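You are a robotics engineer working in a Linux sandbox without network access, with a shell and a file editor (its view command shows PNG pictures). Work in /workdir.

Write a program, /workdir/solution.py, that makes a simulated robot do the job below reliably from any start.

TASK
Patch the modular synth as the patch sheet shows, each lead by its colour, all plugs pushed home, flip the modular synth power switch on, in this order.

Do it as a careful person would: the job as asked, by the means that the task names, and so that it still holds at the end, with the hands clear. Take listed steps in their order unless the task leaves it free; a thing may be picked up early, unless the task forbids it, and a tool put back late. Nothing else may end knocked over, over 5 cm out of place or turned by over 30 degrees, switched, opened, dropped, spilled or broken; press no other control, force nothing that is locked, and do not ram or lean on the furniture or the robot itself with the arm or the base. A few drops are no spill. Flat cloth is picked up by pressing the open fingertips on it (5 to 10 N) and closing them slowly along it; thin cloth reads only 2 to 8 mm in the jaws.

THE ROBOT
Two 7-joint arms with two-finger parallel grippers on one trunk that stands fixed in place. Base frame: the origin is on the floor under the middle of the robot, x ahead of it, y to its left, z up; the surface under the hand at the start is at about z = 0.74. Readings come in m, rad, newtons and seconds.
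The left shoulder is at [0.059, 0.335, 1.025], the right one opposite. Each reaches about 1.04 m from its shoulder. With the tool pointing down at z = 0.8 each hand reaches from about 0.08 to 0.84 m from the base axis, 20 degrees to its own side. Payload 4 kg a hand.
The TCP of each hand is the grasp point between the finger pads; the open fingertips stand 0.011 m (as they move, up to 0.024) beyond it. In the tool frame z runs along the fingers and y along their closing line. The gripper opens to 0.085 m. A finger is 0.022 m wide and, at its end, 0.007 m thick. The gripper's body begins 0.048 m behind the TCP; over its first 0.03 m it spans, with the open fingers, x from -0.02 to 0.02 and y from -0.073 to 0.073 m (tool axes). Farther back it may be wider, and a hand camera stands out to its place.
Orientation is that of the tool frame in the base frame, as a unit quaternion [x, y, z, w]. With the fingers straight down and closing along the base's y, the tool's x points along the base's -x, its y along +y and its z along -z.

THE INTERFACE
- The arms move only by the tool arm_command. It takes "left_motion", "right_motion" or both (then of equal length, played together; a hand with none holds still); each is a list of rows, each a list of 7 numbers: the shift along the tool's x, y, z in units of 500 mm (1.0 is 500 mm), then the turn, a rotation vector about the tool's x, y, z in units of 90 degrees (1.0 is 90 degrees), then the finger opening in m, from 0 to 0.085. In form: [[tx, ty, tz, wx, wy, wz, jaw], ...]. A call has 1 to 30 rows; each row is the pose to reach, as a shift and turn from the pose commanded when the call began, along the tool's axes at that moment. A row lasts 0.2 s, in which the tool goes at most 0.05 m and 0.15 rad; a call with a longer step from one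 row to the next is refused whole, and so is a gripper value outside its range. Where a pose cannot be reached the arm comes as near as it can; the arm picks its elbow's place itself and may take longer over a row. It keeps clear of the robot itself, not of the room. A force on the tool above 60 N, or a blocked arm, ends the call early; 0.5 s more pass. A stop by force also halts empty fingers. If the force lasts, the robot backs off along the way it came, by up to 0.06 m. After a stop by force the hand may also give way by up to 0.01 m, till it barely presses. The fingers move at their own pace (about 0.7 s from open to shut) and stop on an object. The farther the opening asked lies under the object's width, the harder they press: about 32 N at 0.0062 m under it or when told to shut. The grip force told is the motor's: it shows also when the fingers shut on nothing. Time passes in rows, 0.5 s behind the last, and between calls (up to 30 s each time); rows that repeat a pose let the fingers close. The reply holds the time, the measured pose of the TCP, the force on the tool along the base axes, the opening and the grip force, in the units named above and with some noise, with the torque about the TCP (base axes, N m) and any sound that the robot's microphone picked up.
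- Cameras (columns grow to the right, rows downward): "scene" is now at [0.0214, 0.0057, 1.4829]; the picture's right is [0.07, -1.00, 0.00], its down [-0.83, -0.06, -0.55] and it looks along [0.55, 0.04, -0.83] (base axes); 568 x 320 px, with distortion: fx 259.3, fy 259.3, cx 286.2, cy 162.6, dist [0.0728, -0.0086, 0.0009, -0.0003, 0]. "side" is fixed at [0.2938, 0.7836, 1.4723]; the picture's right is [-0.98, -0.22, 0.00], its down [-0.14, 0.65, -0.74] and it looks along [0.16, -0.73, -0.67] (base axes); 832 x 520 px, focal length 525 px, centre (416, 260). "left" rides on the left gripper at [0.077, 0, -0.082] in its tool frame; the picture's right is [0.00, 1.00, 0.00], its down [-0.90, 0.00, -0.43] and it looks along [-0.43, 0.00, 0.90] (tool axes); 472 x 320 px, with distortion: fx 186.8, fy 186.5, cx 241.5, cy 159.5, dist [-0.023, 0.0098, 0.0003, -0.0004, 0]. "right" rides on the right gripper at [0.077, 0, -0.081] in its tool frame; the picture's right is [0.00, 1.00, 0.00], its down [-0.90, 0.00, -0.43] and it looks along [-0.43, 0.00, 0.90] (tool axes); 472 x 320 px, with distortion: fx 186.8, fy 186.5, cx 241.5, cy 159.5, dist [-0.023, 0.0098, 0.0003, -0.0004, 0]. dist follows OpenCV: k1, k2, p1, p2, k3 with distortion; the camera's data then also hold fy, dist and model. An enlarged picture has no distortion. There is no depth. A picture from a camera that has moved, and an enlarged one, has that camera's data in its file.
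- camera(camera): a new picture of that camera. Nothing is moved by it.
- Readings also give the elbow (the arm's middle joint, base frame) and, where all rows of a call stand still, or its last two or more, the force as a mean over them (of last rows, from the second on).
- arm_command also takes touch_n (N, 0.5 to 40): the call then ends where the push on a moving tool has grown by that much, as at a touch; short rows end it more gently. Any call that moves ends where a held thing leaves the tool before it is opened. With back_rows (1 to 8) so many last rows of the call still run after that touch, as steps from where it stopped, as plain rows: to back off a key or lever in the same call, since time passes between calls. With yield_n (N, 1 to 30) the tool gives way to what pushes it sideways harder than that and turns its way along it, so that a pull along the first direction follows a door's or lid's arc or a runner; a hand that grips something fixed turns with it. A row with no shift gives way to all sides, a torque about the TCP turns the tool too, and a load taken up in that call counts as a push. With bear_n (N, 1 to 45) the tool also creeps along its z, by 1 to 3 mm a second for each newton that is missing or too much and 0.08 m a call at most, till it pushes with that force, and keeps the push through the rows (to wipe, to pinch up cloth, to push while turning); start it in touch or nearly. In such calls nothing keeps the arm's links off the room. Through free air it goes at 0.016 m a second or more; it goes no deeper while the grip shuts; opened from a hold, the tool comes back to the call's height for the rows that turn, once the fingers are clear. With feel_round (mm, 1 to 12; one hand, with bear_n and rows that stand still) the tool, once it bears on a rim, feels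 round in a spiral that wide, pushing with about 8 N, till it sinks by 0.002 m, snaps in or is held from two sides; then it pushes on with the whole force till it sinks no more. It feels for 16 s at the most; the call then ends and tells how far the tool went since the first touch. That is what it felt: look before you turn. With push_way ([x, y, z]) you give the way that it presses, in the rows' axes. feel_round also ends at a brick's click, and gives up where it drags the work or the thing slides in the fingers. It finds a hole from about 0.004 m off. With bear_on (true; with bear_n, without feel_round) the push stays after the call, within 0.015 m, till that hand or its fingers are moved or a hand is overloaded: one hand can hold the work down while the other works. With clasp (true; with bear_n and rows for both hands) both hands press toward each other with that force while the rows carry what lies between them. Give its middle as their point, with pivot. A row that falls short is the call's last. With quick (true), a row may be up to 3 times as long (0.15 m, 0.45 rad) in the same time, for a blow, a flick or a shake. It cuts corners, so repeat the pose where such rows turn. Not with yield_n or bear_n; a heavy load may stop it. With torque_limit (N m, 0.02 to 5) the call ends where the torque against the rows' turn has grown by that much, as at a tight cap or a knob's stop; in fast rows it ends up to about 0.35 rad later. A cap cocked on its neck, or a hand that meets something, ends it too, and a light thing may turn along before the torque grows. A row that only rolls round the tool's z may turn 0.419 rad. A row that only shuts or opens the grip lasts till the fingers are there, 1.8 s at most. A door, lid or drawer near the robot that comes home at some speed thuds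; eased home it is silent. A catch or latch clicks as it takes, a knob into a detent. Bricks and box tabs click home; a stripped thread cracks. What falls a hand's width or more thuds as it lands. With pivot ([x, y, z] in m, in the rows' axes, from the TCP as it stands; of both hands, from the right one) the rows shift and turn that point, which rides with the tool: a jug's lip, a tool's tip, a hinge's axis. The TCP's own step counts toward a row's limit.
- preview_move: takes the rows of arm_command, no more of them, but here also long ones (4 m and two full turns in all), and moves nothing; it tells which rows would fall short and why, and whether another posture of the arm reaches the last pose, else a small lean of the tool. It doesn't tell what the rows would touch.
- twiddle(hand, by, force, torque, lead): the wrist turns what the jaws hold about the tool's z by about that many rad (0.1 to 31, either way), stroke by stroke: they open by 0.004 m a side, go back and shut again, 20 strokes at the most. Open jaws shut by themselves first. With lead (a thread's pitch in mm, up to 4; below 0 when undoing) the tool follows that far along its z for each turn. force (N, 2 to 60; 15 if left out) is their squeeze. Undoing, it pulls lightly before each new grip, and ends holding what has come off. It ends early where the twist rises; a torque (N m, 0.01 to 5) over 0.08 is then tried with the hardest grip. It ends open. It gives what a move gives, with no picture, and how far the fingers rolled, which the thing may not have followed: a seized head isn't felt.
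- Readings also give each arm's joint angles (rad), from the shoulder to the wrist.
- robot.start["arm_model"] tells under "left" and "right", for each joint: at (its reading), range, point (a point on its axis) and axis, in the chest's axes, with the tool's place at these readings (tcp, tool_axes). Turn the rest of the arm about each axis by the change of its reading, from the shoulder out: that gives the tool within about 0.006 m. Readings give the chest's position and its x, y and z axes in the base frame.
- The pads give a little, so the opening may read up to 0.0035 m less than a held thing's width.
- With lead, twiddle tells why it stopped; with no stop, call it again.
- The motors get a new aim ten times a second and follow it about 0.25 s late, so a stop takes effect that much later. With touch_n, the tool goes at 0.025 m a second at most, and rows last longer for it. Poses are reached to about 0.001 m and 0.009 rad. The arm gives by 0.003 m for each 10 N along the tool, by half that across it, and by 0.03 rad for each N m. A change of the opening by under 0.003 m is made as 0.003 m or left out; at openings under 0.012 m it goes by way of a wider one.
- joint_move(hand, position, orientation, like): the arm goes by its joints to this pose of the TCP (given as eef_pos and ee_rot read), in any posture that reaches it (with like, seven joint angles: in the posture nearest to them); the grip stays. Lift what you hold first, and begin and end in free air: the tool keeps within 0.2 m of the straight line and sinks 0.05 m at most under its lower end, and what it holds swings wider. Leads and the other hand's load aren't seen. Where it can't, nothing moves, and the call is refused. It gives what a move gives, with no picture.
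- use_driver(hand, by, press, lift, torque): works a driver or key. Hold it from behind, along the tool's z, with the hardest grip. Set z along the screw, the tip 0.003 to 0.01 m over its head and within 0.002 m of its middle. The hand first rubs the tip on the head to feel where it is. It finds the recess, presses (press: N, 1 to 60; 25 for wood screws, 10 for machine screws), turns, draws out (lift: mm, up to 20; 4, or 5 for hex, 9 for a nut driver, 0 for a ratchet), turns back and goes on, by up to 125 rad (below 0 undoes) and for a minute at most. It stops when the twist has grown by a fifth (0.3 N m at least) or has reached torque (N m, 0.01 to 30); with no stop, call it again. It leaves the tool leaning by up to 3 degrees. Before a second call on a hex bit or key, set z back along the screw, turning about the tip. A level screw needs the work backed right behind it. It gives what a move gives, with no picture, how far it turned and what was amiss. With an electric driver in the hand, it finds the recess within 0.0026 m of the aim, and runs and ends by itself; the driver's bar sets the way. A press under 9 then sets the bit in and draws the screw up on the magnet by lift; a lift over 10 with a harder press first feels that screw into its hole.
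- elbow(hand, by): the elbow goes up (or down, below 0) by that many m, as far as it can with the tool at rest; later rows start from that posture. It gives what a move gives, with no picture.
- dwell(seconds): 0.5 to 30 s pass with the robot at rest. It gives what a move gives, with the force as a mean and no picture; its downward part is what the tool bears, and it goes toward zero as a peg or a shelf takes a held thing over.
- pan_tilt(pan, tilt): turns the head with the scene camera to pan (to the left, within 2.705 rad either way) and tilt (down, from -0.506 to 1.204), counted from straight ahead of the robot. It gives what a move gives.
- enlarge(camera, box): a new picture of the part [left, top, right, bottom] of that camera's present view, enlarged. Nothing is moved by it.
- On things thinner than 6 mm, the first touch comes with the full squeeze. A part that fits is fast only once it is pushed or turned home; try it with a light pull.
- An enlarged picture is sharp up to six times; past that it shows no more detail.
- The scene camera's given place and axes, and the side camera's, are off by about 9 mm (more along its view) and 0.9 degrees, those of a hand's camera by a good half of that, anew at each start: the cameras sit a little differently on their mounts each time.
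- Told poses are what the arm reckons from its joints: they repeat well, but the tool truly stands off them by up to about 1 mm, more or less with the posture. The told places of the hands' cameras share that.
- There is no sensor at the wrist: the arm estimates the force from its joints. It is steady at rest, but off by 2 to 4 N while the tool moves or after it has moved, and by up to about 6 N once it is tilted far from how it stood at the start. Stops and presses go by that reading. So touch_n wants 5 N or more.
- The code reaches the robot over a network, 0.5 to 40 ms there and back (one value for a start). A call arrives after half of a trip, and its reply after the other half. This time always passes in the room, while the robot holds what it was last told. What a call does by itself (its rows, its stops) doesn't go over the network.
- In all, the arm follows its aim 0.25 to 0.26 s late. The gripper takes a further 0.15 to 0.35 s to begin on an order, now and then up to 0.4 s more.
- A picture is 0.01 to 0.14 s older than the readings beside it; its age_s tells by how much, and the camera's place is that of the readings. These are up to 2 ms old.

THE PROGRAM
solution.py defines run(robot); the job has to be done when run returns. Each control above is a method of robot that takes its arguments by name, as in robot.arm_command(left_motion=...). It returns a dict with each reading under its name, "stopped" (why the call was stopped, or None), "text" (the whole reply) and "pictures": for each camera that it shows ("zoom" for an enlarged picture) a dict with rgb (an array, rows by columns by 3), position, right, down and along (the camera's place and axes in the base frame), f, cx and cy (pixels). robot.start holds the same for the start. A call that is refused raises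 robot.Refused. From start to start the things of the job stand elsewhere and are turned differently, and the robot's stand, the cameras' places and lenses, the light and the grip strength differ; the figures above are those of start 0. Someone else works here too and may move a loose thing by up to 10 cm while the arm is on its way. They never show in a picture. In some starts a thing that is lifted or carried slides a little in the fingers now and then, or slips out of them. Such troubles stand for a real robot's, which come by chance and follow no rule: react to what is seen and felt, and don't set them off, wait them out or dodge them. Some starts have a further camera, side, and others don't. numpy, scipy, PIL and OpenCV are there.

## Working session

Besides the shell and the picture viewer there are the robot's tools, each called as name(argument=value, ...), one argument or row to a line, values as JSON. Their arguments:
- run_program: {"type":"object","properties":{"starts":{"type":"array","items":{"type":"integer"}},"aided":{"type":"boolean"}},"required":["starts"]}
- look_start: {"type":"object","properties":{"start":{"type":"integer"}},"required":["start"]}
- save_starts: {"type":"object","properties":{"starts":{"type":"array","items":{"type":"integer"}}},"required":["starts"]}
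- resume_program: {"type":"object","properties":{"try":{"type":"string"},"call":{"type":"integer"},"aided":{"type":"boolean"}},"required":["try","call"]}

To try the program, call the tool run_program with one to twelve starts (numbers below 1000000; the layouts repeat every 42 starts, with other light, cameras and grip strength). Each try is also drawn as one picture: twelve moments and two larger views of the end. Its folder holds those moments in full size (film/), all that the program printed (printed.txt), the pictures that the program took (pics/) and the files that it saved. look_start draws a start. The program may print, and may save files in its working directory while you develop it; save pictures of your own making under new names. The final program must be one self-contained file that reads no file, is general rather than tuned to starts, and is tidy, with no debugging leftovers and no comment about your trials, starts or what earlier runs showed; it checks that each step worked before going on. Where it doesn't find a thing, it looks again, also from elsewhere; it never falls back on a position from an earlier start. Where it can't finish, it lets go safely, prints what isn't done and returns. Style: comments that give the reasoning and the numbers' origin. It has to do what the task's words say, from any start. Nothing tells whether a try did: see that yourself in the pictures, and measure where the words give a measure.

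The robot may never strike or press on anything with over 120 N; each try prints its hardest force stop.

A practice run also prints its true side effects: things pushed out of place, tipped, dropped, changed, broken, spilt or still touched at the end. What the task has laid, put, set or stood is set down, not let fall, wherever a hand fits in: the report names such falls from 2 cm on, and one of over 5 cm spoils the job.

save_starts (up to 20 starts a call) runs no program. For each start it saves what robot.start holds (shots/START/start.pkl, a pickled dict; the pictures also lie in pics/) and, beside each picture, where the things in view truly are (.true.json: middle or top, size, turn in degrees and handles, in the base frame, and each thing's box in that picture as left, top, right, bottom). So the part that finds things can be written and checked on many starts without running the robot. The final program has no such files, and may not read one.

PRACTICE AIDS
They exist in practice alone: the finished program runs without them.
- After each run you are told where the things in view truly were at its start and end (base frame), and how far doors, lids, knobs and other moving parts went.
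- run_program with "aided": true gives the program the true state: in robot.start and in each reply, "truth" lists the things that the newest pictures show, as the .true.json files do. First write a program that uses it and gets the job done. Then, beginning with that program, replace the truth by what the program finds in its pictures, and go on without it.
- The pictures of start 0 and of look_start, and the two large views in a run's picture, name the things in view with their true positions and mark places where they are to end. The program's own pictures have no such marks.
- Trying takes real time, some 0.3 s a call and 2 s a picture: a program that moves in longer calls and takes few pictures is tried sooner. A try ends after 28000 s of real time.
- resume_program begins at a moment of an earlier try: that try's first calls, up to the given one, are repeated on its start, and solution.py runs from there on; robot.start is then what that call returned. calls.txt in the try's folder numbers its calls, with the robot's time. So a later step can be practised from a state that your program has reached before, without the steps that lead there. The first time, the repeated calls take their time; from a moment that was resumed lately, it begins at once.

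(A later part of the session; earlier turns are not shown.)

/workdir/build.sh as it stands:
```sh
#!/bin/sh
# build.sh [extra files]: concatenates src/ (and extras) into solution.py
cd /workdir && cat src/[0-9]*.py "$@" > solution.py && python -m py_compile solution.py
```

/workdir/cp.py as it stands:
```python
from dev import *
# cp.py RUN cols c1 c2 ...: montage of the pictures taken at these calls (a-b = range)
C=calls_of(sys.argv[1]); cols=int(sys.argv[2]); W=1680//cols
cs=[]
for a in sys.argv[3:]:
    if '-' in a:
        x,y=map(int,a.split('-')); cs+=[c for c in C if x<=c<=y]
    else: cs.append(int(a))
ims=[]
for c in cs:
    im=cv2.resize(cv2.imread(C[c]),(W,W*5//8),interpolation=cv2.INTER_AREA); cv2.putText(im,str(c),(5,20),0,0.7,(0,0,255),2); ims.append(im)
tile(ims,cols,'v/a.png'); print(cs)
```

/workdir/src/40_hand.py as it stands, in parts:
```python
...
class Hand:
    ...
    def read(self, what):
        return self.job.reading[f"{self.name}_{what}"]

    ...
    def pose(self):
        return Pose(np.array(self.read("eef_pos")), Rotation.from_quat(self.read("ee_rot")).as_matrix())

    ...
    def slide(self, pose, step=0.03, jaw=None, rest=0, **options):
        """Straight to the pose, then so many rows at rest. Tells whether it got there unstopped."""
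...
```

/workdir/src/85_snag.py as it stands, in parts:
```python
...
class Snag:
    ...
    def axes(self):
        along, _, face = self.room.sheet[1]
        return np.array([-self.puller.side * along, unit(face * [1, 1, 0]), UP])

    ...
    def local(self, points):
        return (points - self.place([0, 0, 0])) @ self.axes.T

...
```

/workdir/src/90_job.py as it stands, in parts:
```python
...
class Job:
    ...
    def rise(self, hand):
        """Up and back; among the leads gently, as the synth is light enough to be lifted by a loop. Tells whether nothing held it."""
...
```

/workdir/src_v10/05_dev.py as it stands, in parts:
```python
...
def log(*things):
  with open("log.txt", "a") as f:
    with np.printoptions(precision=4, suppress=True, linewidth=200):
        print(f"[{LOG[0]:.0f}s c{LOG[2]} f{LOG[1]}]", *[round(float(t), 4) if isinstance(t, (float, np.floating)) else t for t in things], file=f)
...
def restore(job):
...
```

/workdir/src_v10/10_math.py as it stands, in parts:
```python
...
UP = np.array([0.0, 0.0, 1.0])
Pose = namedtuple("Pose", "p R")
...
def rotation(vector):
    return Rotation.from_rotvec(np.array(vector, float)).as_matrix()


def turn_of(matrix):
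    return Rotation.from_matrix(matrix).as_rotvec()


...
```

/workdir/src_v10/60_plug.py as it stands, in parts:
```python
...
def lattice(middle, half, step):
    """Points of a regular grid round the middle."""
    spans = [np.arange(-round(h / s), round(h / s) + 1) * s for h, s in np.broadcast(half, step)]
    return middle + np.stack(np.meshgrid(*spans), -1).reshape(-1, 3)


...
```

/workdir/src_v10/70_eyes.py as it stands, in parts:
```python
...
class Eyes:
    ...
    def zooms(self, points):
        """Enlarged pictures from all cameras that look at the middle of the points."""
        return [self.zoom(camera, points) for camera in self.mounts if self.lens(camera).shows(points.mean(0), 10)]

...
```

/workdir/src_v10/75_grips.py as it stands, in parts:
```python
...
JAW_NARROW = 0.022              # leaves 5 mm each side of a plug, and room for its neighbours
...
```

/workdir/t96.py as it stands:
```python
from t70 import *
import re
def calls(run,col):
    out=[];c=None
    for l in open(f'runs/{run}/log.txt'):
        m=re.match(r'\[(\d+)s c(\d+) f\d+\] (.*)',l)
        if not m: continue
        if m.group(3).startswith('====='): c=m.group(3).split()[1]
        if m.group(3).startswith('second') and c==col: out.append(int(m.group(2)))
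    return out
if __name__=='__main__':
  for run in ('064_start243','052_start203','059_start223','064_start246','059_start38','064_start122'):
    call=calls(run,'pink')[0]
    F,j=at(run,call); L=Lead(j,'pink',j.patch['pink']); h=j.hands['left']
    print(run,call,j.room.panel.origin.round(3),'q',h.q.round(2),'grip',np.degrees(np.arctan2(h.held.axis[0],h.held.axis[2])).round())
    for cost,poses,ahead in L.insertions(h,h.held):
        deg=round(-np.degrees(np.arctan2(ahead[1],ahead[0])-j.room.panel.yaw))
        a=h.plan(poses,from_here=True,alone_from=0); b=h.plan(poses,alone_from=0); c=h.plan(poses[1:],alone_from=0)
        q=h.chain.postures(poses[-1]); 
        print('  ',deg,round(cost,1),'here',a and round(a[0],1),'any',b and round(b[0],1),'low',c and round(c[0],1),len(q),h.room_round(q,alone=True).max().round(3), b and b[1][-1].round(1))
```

```bash
cd /workdir && cat src/40_hand.py; cat t13.py
```

```text
# ---------------------------------------------------------------- one hand

class Hand:
    """Moves one arm. Long moves go by joints, in postures planned here; short ones go straight."""

    def __init__(self, job, name):
        self.job, self.name, self.side = job, name, 1 if name == "left" else -1
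        start = job.reading
        self.chain = Chain(start["arm_model"][name], np.array(start["chest position"]), np.array(start["chest axes"]))
        self.aim = self.pose
        self.jaw = min(self.gap, JAW_WIDE)
        self.other = None
        self.held = None        # the plug between the fingers, in tool axes
        self.tried = []         # poses at which it has gone for a loose plug

    def read(self, what):
        return self.job.reading[f"{self.name}_{what}"]

    @property
    def pose(self):
        return Pose(np.array(self.read("eef_pos")), Rotation.from_quat(self.read("ee_rot")).as_matrix())

    @property
    def q(self):
        return np.array(self.read("joint angles"))

    @property
    def gap(self):
        return self.read("finger_gap")

    @property
    def force(self):
        return np.array(self.read("ft_force"))

    def outline(self):
        middles, radii = arm_outline(self.chain, self.q[None], self.gap)
        return middles[0], radii

    def room_round(self, q, loops=False, alone=False, skip=None):
        """Least room round the arm in each posture; the other arm counts as 12 mm stouter than it is."""
        middles, radii = arm_outline(self.chain, q, max(self.gap, JAW_NARROW))
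        room = self.job.room.clearance(middles, radii, loops, skip)
        return room if alone else np.minimum(room, apart(middles, radii, *self.other.outline()) - 0.012)

    # -- straight moves

    def rows(self, pose, step, jaw):
        shift, turn = self.aim.R.T @ (pose.p - self.aim.p), turn_of(self.aim.R.T @ pose.R)
        n = min(26, int(max(norm(shift) / step, norm(turn) / 0.12)) + 1)
        return [[*(shift * k / n / 0.5).tolist(), *(turn * k / n / (np.pi / 2)).tolist(), float(jaw)] for k in range(1, n + 1)]

    def slide(self, pose, step=0.03, jaw=None, rest=0, **options):
        """Straight to the pose, then so many rows at rest. Tells whether it got there unstopped."""
        self.jaw = self.jaw if jaw is None else jaw
        rows = self.rows(pose, step, self.jaw)
        reply = self.job.call("arm_command", **{f"{self.name}_motion": rows + rows[-1:] * rest}, **options)
        short = bool(reply["stopped"]) or "out of reach" in reply["text"]
        self.aim = self.pose if short or "bear_n" in options else pose
        if self.jaw == 0:
            self.check_hold()
        return not short

    def nudge(self, by, **options):
        return self.slide(shifted(self.aim, by), **options)

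    def correct(self, goal):
        """From the measured pose to the goal: what the arm stands off its aim stays the same over a short way."""
        return self.slide(Pose(goal.p + self.aim.p - self.pose.p, goal.R @ self.pose.R.T @ self.aim.R), step=0.01, touch_n=20)

    def grip(self, jaw):
        self.slide(self.aim, jaw=jaw, rest=2)

    def grip_in_place(self, jaws):
        """Through these openings, while the hand makes up for the fingertips' swing."""
        for jaw in jaws:
            self.nudge((fingertip(self.jaw) - fingertip(jaw)) * self.aim.R[:, 2], jaw=jaw, rest=2)

    def drive(self, way, travel, force, sound):
        """Push or pull along way till the sound is heard, within that travel and force; then take the load off.
        Under load the arm gives by some 0.7 mm and 1.2 mrad a newton, enough to cock a pin in its jack,
        so each step of 3 mm also sets the measured pose back on its line. Tells whether the sound came."""
        start, unloaded, before = self.pose, self.force, self.job.heard[sound]
        for _ in range(25):
            off = start.p - self.pose.p
            self.slide(Pose(self.aim.p + off + (0.003 - off @ way) * way, start.R @ self.pose.R.T @ self.aim.R), 0.0015, rest=2)
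            log("push", (self.pose.p - start.p) @ way * 1e3, self.force, self.job.heard[sound] - before)
            if self.job.heard[sound] > before or (self.pose.p - start.p) @ way > travel or (unloaded - self.force) @ way > force:
                break
        self.slide(self.pose)
        return self.job.heard[sound] > before

    # -- moves by joints

    def swing(self, q):
        """To the posture q, all joints together; in pieces, since the robot refuses wide swings."""
        begin = self.q
        pieces = int(abs(q - begin).max() / 1.3) + 1
        for k in range(1, pieces + 1):
            self.joint_step(begin + (q - begin) * k / pieces)

    def joint_step(self, q, halvings=2):
        p, rot = (a[0] for a in self.chain.forward(q[None])[:2])
        try:
            reply = self.job.call("joint_move", hand=self.name, position=p.tolist(),
                                  orientation=Rotation.from_matrix(rot).as_quat().tolist(), like=q.tolist())
        except Trouble:
            if not halvings:
                raise
            self.joint_step((self.q + q) / 2, halvings - 1)
            return self.joint_step(q, halvings - 1)
        self.aim = self.pose if reply["stopped"] else Pose(p, rot)
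        if reply["stopped"] and norm(self.pose.p - p) > 0.01:
            raise Trouble(f"the {self.name} arm was stopped ({reply['stopped']})")

    def way_to(self, goal):
        """Postures that lead the empty hand to the posture goal, over the things on the table; None if there are none."""
        begin, table = self.q, self.job.room.table

        def spare(q):
            """Room to spare: to solid things, to the leads' loops, and to the bench, which holds things that
            are not modelled, so that the arm had better stay high and near the work."""
            middles = arm_outline(self.chain, q, self.gap)[0]
            bench = np.minimum(middles[..., 2] - table - 0.17, np.minimum(0.9 - abs(middles[..., 1]), middles[..., 0] + 0.25))
            return np.c_[self.room_round(q) - 0.02, self.room_round(q, loops=True) - 0.01, bench.min(1)]

        ends = np.array([begin, goal])
        places, short = self.chain.forward(ends)[0], np.minimum(spare(ends), 0) - 0.004

        def clear(a, b):
            # Where an end of the way is short of room, so may be the postures near it.
            q = np.linspace(a, b, int(abs(b - a).max() / 0.06) + 2)
            away = norm(self.chain.forward(q)[0][:, None] - places)[..., None]
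            return (spare(q) > np.minimum((short + [0.08, 0.2, 0.2] * away).min(1), 0)).all()

        if clear(begin, goal):
            return [goal]
        # Else grow ways from both ends through ever wider scattered postures, till one posture joins both.
        trees = [[begin]], [[goal]]
        for spread in np.linspace(0.1, 1.0, 500):
            via = begin + self.job.random.random() * (goal - begin) + self.job.random.normal(0, spread, 7)
            if self.chain.margin(via) < JOINT_MARGIN or not clear(via, via):
                continue
            links = []
            for tree in trees:
                nearest = [tree[0]] + sorted(tree[1:], key=lambda way: norm(way[-1] - via))[:2]
                links.append(next((way for way in nearest if clear(way[-1], via)), None))
                tree += [links[-1] + [via]] if links[-1] else []
            if all(links):
                return links[0][1:] + [via] + links[1][::-1]
        return None

    def plan(self, poses, from_here=False, alone_from=99, skip=None, load=(0, 0, 0)):
        """Postures for a run of poses, begun in the present posture or else in any: (cost, postures) or None.
        From the pose numbered alone_from on, the other arm is taken to have made way."""
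        steps, marks = steps_through([self.pose] * from_here + poses)
        shared = marks[alone_from] if alone_from < len(marks) else len(steps)

        def free(q, k):
            return self.room_round(q, alone=k >= shared, skip=skip) > 0.002

        if from_here:
            return thread(self.chain, steps, free, load, self.q[None])
        first = self.chain.postures(steps[0])
        if not len(first):
            return None
        first = first[free(first, 0)]
        return thread(self.chain, steps, free, load, first, 0.25 * abs(first - self.q).max(-1) + strain(self.chain, first, load))

    def best_plan(self, options, enough=3, **how):
        """Of options (cost, poses, ...), cheapest first, the best of the first few that can be done,
        as (cost, postures, option); None if none can."""
        plans = []
        for option in self.job.ranked(options)[:60]:
            planned = self.plan(option[1], **how)
            if planned:
                plans.append((option[0] + planned[0], planned[1], option))
            if len(plans) == enough:
                break
        return min(plans, key=lambda plan: plan[0], default=None)

    def fly(self, posture, other_idle=False):
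        """Empty-handed to the posture. An idle other hand is sent further aside if need be."""
        way = self.way_to(posture)
        if not way and other_idle:
            self.job.park(self.other, 0.46)
            way = self.way_to(posture)
        if not way:
            raise Trouble(f"the {self.name} hand has no clear way")
        for q in way:
            self.swing(q)

    def fly_to(self, poses):
        """Empty-handed to the first of these poses that can be reached."""
        planned = self.best_plan([(k, [pose]) for k, pose in enumerate(poses)], enough=1)
        if not planned:
            raise Trouble(f"the {self.name} hand cannot get there")
        self.fly(planned[1][0])

    def trace(self, postures):
        """Along planned postures (the first is the present one), leaving out those that lie on the way anyhow."""
        p, rot = self.chain.forward(postures)[:2]

        def direct(i, j):
            way_p, way_rot = self.chain.forward(np.linspace(postures[i], postures[j], j - i + 1))[:2]
            return (abs(postures[j] - postures[i]).max() < 1.0 and norm(way_p - p[i:j + 1]).max() < 0.012
                    and (way_rot * rot[i:j + 1]).sum((1, 2)).min() > 2.98)

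        i = 0
        while i < len(postures) - 1:
            i = max([i + 1] + [j for j in range(i + 2, len(postures)) if direct(i, j)])
            self.joint_step(postures[i])
            self.check_hold()
            self.other.check_hold()

    def check_hold(self):
        if self.held is not None and self.gap < EMPTY:
            self.held = None
            raise Trouble(f"the plug slipped from the {self.name} hand")


from fake import *
import io,contextlib,dev
PATCH=dict(green=[(1,0),(3,0)],blue=[(1,1),(2,0)],purple=[(3,1),(4,0)],red=[(2,2),(4,1)],pink=[(4,2),(5,0)],orange=[(3,2),(5,1)],yellow=[(0,2),(1,2)])
def layout(n):
    F=Fake(n); j=Job(F); v=j.eyes.lenses['scene']; P=j.room.panel=find_panel(v); j.room.sheet=find_sheet(v,j.room); j.plugs={}
    T={}
    for f in glob.glob(f'shots/{n}/pics/*.true.json'):
        for t in json.load(open(f))['things']:
            if t['name'].endswith(' plug'): T.setdefault(t['name'].split()[0],set()).add(tuple(t['centre']))
    for c in PATCH:
        pts=np.array(sorted(T.get(c,[])))
        if len(pts)!=2: pts=P.place({'pink':[[-.38,.19,0],[-.03,.16,0]],'orange':[[.02,.17,0],[.37,.15,0]],'purple':[[-.38,.15,0],[-.03,.19,0]],'yellow':[[-.44,-.15,0],[-.1,-.15,0]],'green':[[-.42,-.11,0],[-.08,-.12,0]]}.get(c,[[0,-.13,0],[.35,-.13,0]]))
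        pts[:,2]=j.room.table+PLUG_RADIUS; a=unit(pts[0]-pts[1]); j.plugs[c]=[Plug(pts[0]+.008*a,a),Plug(pts[1]-.008*a,-a)]
    return F,j
def _fl(s):
    for h in s.job.hands.values(): s.job.park(h)
    return [(0,p) for p in s.job.plugs[s.colour]]
Sight.find_loose=_fl
Survey.follow_synth=lambda s:None
Snag.emerging=lambda s,c:[]
Sight.look_again=lambda s,h,p:p
Sight.dangling=lambda s,cameras,near,half:Plug(near-.015*UP,-UP)
Sight.settled=lambda s,c,p:p
Sight.check_grip=lambda s,h:None
class L(Lead):
    def insert(s,hand):
        hand.nudge(-.026*UP); s.room.plugged[s.jacks[hand]]=s.colour; s.job.home.add(s.jacks[hand]); s.let_go(hand)
Eyes.zoom=lambda *a:None
dev.checkpoint=lambda *a:None
for n in map(int,sys.argv[2:]):
    F,j=layout(n); t0=time.time(); out=io.StringIO(); res=[]
    with contextlib.redirect_stdout(out):
        for h in j.hands.values(): j.park(h)
        for c in patching_order(PATCH):
            print('=====',c)
            L(j,c,PATCH[c]).patch()
            if not j.home.issuperset(PATCH[c]):
                res.append(f'{c}: {j.last_trouble}')
                for h in j.hands.values():
                    h.held=None; j.room.plugged.update({k:c for k in PATCH[c]})
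                    F.set(h.name,np.array(F.start[h.name+'_joint angles'])); j.reading=F.r; h.aim=h.pose
    txt=out.getvalue()
    if sys.argv[1]=='v': print('\n'.join(l[:170] for l in txt.split('\n') if not any(k in l for k in('gap','touch','dangles'))))
    print(n,j.room.panel.origin[:2].round(2),'sim',round(F.t),'calls',F.n,'cpu',round(time.time()-t0),'short',txt.count('short'),'swap',txt.count('let dangle'),'round',txt.count('roundabout'),'nowatch',txt.count('roundabout None'),'skew',txt.count('skew')-txt.count('skew 0 '),'pinned',txt.count('pinned True'),'tr',{l.split('TROUBLE')[1] for l in txt.split('\n') if 'TROUBLE' in l} or '',res or '',flush=True)
```

```bash
cd /workdir && export OMP_NUM_THREADS=1 && ./build.sh && cat t97.py | head -30; (timeout 280 python3 t13.py v 33 35 | grep -E "=====|second|sim|TROU" | cut -c1-120 > v/o1.txt &  timeout 280 python3 t13.py v 13 36 | grep -E "=====|second|sim|TROU" | cut -c1-120 > v/o2.txt; wait); cat v/o1.txt v/o2.txt | grep -A1 -E "pink|orange|sim" | grep -v "^--"
```

```text
from t96 import *
import dev,time
for run in ('064_start243','052_start203','059_start223','064_start246','059_start38','064_start122','064_start250'):
  for col in ('purple','red','pink','orange','yellow'):
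    try: call=calls(run,col)[0]
    except: continue
    F,j=at(run,call); L=Lead(j,col,j.patch[col]); h=[h for h in j.hands.values() if h.held is not None]
    if len(h)!=1: continue
    out=[]; dev.log=lambda *a: out.append(a)
    t=time.time(); n0=0
    try: L.bring_second(h[0])
    except Trouble as e: out.append((str(e),))
    s=[o for o in out if o[0]=='second'][0]
    print(run[4:],col,round(-h[0].side*np.degrees(np.arctan2(s[2][1],s[2][0])-j.room.panel.yaw)),s[3] is not None and s[3].round(3),s[4],[o for o in out if o[0]!='second'],round(time.time()-t,1))
===== pink
[306s c0 f0] second left [ 0.9848 -0.1736  0.    ] [ 0.216 -0.105  0.125] 3
===== orange
[386s c0 f0] second left [0.9962 0.0872 0.    ] [ 0.158 -0.105  0.125] 4
33 [0.45 0.13] sim 506 calls 346 cpu 34 short 0 swap 2 round 2 nowatch 0 skew 0 pinned 0 tr {' the left hand has no clea
===== green
===== pink
[318s c0 f0] second left [ 0.9659 -0.2588  0.    ] [ 0.216 -0.105  0.125] 3
===== orange
[390s c0 f0] second left [ 0.2588 -0.9659  0.    ] [ 0.158 -0.135  0.09 ] 3
35 [0.45 0.13] sim 474 calls 327 cpu 25 short 0 swap 2 round 1 nowatch 0 skew 0 pinned 0 tr  
===== green
===== pink
[359s c0 f0] second left [ 0.9659 -0.2588  0.    ] [ 0.216 -0.105  0.125] 3
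===== orange
[434s c0 f0] second left [1. 0. 0.] [ 0.158 -0.105  0.125] 3
13 [0.43 0.06] sim 524 calls 346 cpu 32 short 0 swap 2 round 2 nowatch 0 skew 0 pinned 0 tr  
===== green
===== pink
[326s c0 f0] second left [ 0.9659 -0.2588  0.    ] [ 0.216 -0.105  0.125] 4
===== orange
[406s c0 f0] second left [ 0. -1.  0.] [ 0.158 -0.105  0.125] 3
36 [0.41 0.1 ] sim 484 calls 330 cpu 32 short 0 swap 1 round 0 nowatch 0 skew 0 pinned 0 tr  
```

```bash
cd /workdir && sed -n 281,303p runs/067_start243/calls.txt | cut -c1-260; echo; sed -n 268,287p runs/067_start203/calls.txt | cut -c1-260
```

```text
281 378.5 s joint_move
282 381.6 s joint_move
283 383.2 s joint_move
284 384.9 s joint_move
285 386.7 s arm_command
286 388.0 s arm_command
287 389.4 s arm_command
288 390.5 s arm_command
289 390.6 s camera
290 390.6 s camera
291 391.3 s arm_command
292 392.4 s arm_command
293 392.4 s camera
294 392.5 s camera
295 393.2 s arm_command
296 394.7 s arm_command
297 395.8 s arm_command
298 395.9 s camera
299 395.9 s camera
300 396.6 s arm_command
301 398.1 s arm_command
302 399.1 s arm_command
303 399.1 s enlarge

268 348.0 s joint_move
269 349.7 s joint_move
270 351.4 s arm_command
271 353.0 s arm_command
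272 354.3 s arm_command
273 355.5 s arm_command
274 355.5 s camera
275 355.5 s camera
276 356.3 s arm_command
277 357.4 s arm_command
278 357.5 s camera
279 357.5 s camera
280 358.2 s arm_command
281 359.4 s arm_command
282 359.4 s camera
283 359.5 s camera
284 360.2 s arm_command
285 361.7 s arm_command
286 362.9 s arm_command
287 362.9 s enlarge
```

```bash
cd /workdir && cat resume.sh build.sh src/05_dev.py; sed -n 1,200p src/10_math.py | grep -n "^def \|^class "
```

```text
#!/bin/sh
# resume.sh RUN CALL [extra.py]: builds solution.py with the state last saved at or before that call
cd /workdir; f=$(ls runs/$1/state*.pkl | awk -F'state' -v c=$2 'substr($2,1,4)+0<=c' | tail -1); c=$2; shift; shift
./build.sh "$@"; python -c "import zlib,base64,pickle;s=pickle.load(open('$f','rb'));s['call']=$c;print('STATE = '+repr(base64.b64encode(zlib.compress(pickle.dumps(s)))))" >> solution.py; echo $f
#!/bin/sh
# build.sh [extra files]: concatenates src/ (and extras) into solution.py
cd /workdir && cat src/[0-9]*.py "$@" > solution.py && python -m py_compile solution.py
import pickle, base64, zlib
LOG = [0, 0, 0]
N_LEADS = 7
STATE = None
PINS = []
def log(*things):
  with open("log.txt", "a") as f:
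    with np.printoptions(precision=4, suppress=True, linewidth=200):
        print(f"[{LOG[0]:.0f}s c{LOG[2]} f{LOG[1]}]", *[round(float(t), 4) if isinstance(t, (float, np.floating)) else t for t in things], file=f)
def shot(views, plug):
    LOG[1] += 1
    ims = []
    for v in views:
        im = v.rgb[..., ::-1].copy()
        for p in v.project(np.vstack([plug_rims(v, plug)[0], plug.at(PIN)])):
            cv2.circle(im, tuple(np.clip(np.round(p * 16), -9e4, 9e4).astype(int).tolist()), 14, (255, 255, 255), -1, cv2.LINE_AA, 4)
        ims.append(im)
    cv2.imwrite(f"fit{LOG[1]:03d}.jpg", np.hstack(ims))
class Counted:
    def __init__(s, robot):
        s.r, s.Refused, s.start = robot, robot.Refused, dict(robot.start)
        if STATE:
            s.state = pickle.loads(zlib.decompress(base64.b64decode(STATE)))
            LOG[2] = s.state["call"]
            s.start = dict({**s.state["reading"], **robot.start}, pictures={
                k: dict(v, rgb=np.zeros((v["size"][1], v["size"][0], 3), np.uint8)) for k, v in s.state["lenses"].items()})
    def __getattr__(s, name):
        def f(**k):
            out = getattr(s.r, name)(**k)
            LOG[2] += 1
            return out
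        return f
def checkpoint(job, name):
    L = {}
    for k in job.eyes.lenses:
        v = job.eyes.lens(k)
        L[k] = dict(position=v.told.p, right=v.told.R[:, 0], down=v.told.R[:, 1], along=v.told.R[:, 2], f=v.f[0], fy=v.f[1],
                    cx=v.middle[0] + .5, cy=v.middle[1] + .5, dist=v.dist, size=v.size)
    st = dict(call=LOG[2], lenses=L, reading={k: v for k, v in job.reading.items() if k not in ("pictures", "truth")},
              mounts=job.eyes.mounts, whites=job.eyes.whites, panel=(job.room.panel.origin, job.room.panel.yaw), sheet=job.room.sheet,
              plugged=job.room.plugged, patch=job.patch, home=job.home,
              hands={n: (tuple(h.aim), h.jaw, h.held and tuple(h.held)) for n, h in job.hands.items()})
    pickle.dump(st, open(f"state{LOG[2]:04d}_{name}.pkl", "wb"))
def restore(job):
    if not STATE:
        return False
    st = job.robot.state
    job.eyes.mounts, job.eyes.whites, job.patch = st["mounts"], st["whites"], st["patch"]
    job.room.panel, job.room.sheet, job.room.plugged = Panel(*st["panel"]), st["sheet"], st["plugged"]
    job.home = st.get("home", set(st["plugged"]))
    for n, (aim, jaw, held) in st["hands"].items():
        h = job.hands[n]
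        h.aim, h.jaw, h.held = Pose(*aim), jaw, held and Plug(*held)
    return True


7:def norm(v):
11:def unit(v):
16:def wrapped(angle):
20:def rotation(vector):
24:def turn_of(matrix):
28:def orthonormal(matrix):
32:def level(heading):
36:def frame(z, x):
43:def attitude(heading, tilt):
50:def shifted(pose, by):
54:def turned(pose, turn, hub):
58:def between(a, b, share):
```

```bash
cd /workdir && cat > x24.py <<'E'

def work(self):
    restore(self)
    h = self.hands["left"]
    for x in self.hands.values(): x.aim = x.pose
    h.jaw = JAW_NARROW; h.held = None
    start = h.aim
    def see(): self.eyes.zooms(lattice(h.pose.p, (0.07, 0.07, 0.05), 0.02))
    log("start", h.force, h.read("ft_torque"), self.room.panel.local(h.pose.p)); see()
    log("rise", self.rise(h), h.force, h.read("ft_torque"), h.pose.p - start.p)
    far = np.sign(start.R[:, 1] @ self.room.panel.axes[1])
    for roll in (-far * 1.4, far * 1.4):
        h.slide(start, step=0.015)
        ok = h.slide(Pose(start.p, start.R @ rotation(roll * UP)), touch_n=10)
        log("rolled", roll, ok, h.force, h.read("ft_torque"), turn_of(start.R.T @ h.pose.R)); see()
        ok = self.rise(h)
        log("rise", ok, h.force, h.read("ft_torque"), h.pose.p - start.p); see()
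        if ok: break
    self.powered = True
Job.work = work
Job.clear_hands = lambda self: None
E
./resume.sh 067_start243 287 x24.py
```

```text
runs/067_start243/state0279_two.pkl
```

resume_program(
  try="067_start243",
  call=287,
)

```text
start 243: the program ran to its end; ended at 401 s after 17 calls; force stops 0; side effects: none; picture: runs/068_start243/film.png
truly, at the start (base frame, m): yellow patch lead middle [0.28, 0.311, 0.743]; yellow plug middle [0.276, 0.486, 0.746], turned -3.0 degrees; yellow plug middle [0.283, 0.138, 0.746], turned -3.0 degrees; blue patch lead middle [0.351, -0.212, 0.744]; blue plug middle [0.257, -0.068, 0.746], turned -64.0 degrees; blue plug middle [0.393, -0.377, 0.746], turned 3.0 degrees; green patch lead middle [0.342, 0.337, 0.743]; green plug middle [0.354, 0.511, 0.746], turned -8.0 degrees; green plug middle [0.33, 0.164, 0.746], turned -7.0 degrees; red patch lead middle [0.332, -0.067, 0.743]; red plug middle [0.318, 0.104, 0.746], turned 4.0 degrees; red plug middle [0.325, -0.24, 0.746], turned 0.0 degrees; purple patch lead middle [0.567, 0.309, 0.743]; purple plug middle [0.545, 0.481, 0.746], turned 4.0 degrees; purple plug middle [0.591, 0.136, 0.746], turned 3.0 degrees; orange patch lead middle [0.642, -0.124, 0.743]
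truly, at the end (base frame, m): yellow patch lead middle [0.28, 0.311, 0.743]; yellow plug middle [0.276, 0.486, 0.746], turned -3.0 degrees; yellow plug middle [0.283, 0.138, 0.746], turned -3.0 degrees; blue patch lead middle [0.37, -0.2, 0.745]; blue plug middle [0.337, -0.029, 0.746], turned -166.0 degrees; blue plug middle [0.396, -0.372, 0.746], turned 6.0 degrees; green patch lead middle [0.342, 0.337, 0.743]; green plug middle [0.354, 0.511, 0.746], turned -8.0 degrees; green plug middle [0.33, 0.164, 0.746], turned -7.0 degrees; red patch lead middle [0.426, 0.09, 0.901]; red plug middle [0.397, 0.127, 0.811], turned -100.0 degrees; red plug middle [0.438, 0.014, 0.811], turned -116.0 degrees; purple patch lead middle [0.424, 0.002, 0.859]; purple plug middle [0.434, 0.071, 0.811], turned -88.0 degrees; purple plug middle [0.473, 0.015, 0.812], turned -71.0 degrees; orange patch lead middle [0.642, -0.124, 0.743]
```

```bash
cd /workdir; cat runs/068_start243/log.txt | cut -c1-200; python3 cp.py 068_start243 3 1-400
```

```text
[0s c287 f0] start [ -3.1  -5.  -11.1] [-0.51, -0.22, 0.15] [ 0.0583 -0.0745  0.0867]
[392s c291 f0] rise False [-1.5 -3.9 -8.8] [-0.43, 0.11, -0.02] [-0.0005  0.0003  0.0022]
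[395s c293 f0] rolled -1.4 True [-1.6 -0.7 -3.4] [-0.3, -0.25, 0.1] [-0.0238  0.0048 -1.3851]
[401s c297 f0] rise True [ 0.  -0.3 -5.5] [-0.54, -0.23, -0.05] [-0.0105  0.0268  0.1219]
[401s c304 f0] END True Counter()
[304, 303, 302, 301, 300, 299, 298, 296, 295, 294, 290, 289, 288]
```

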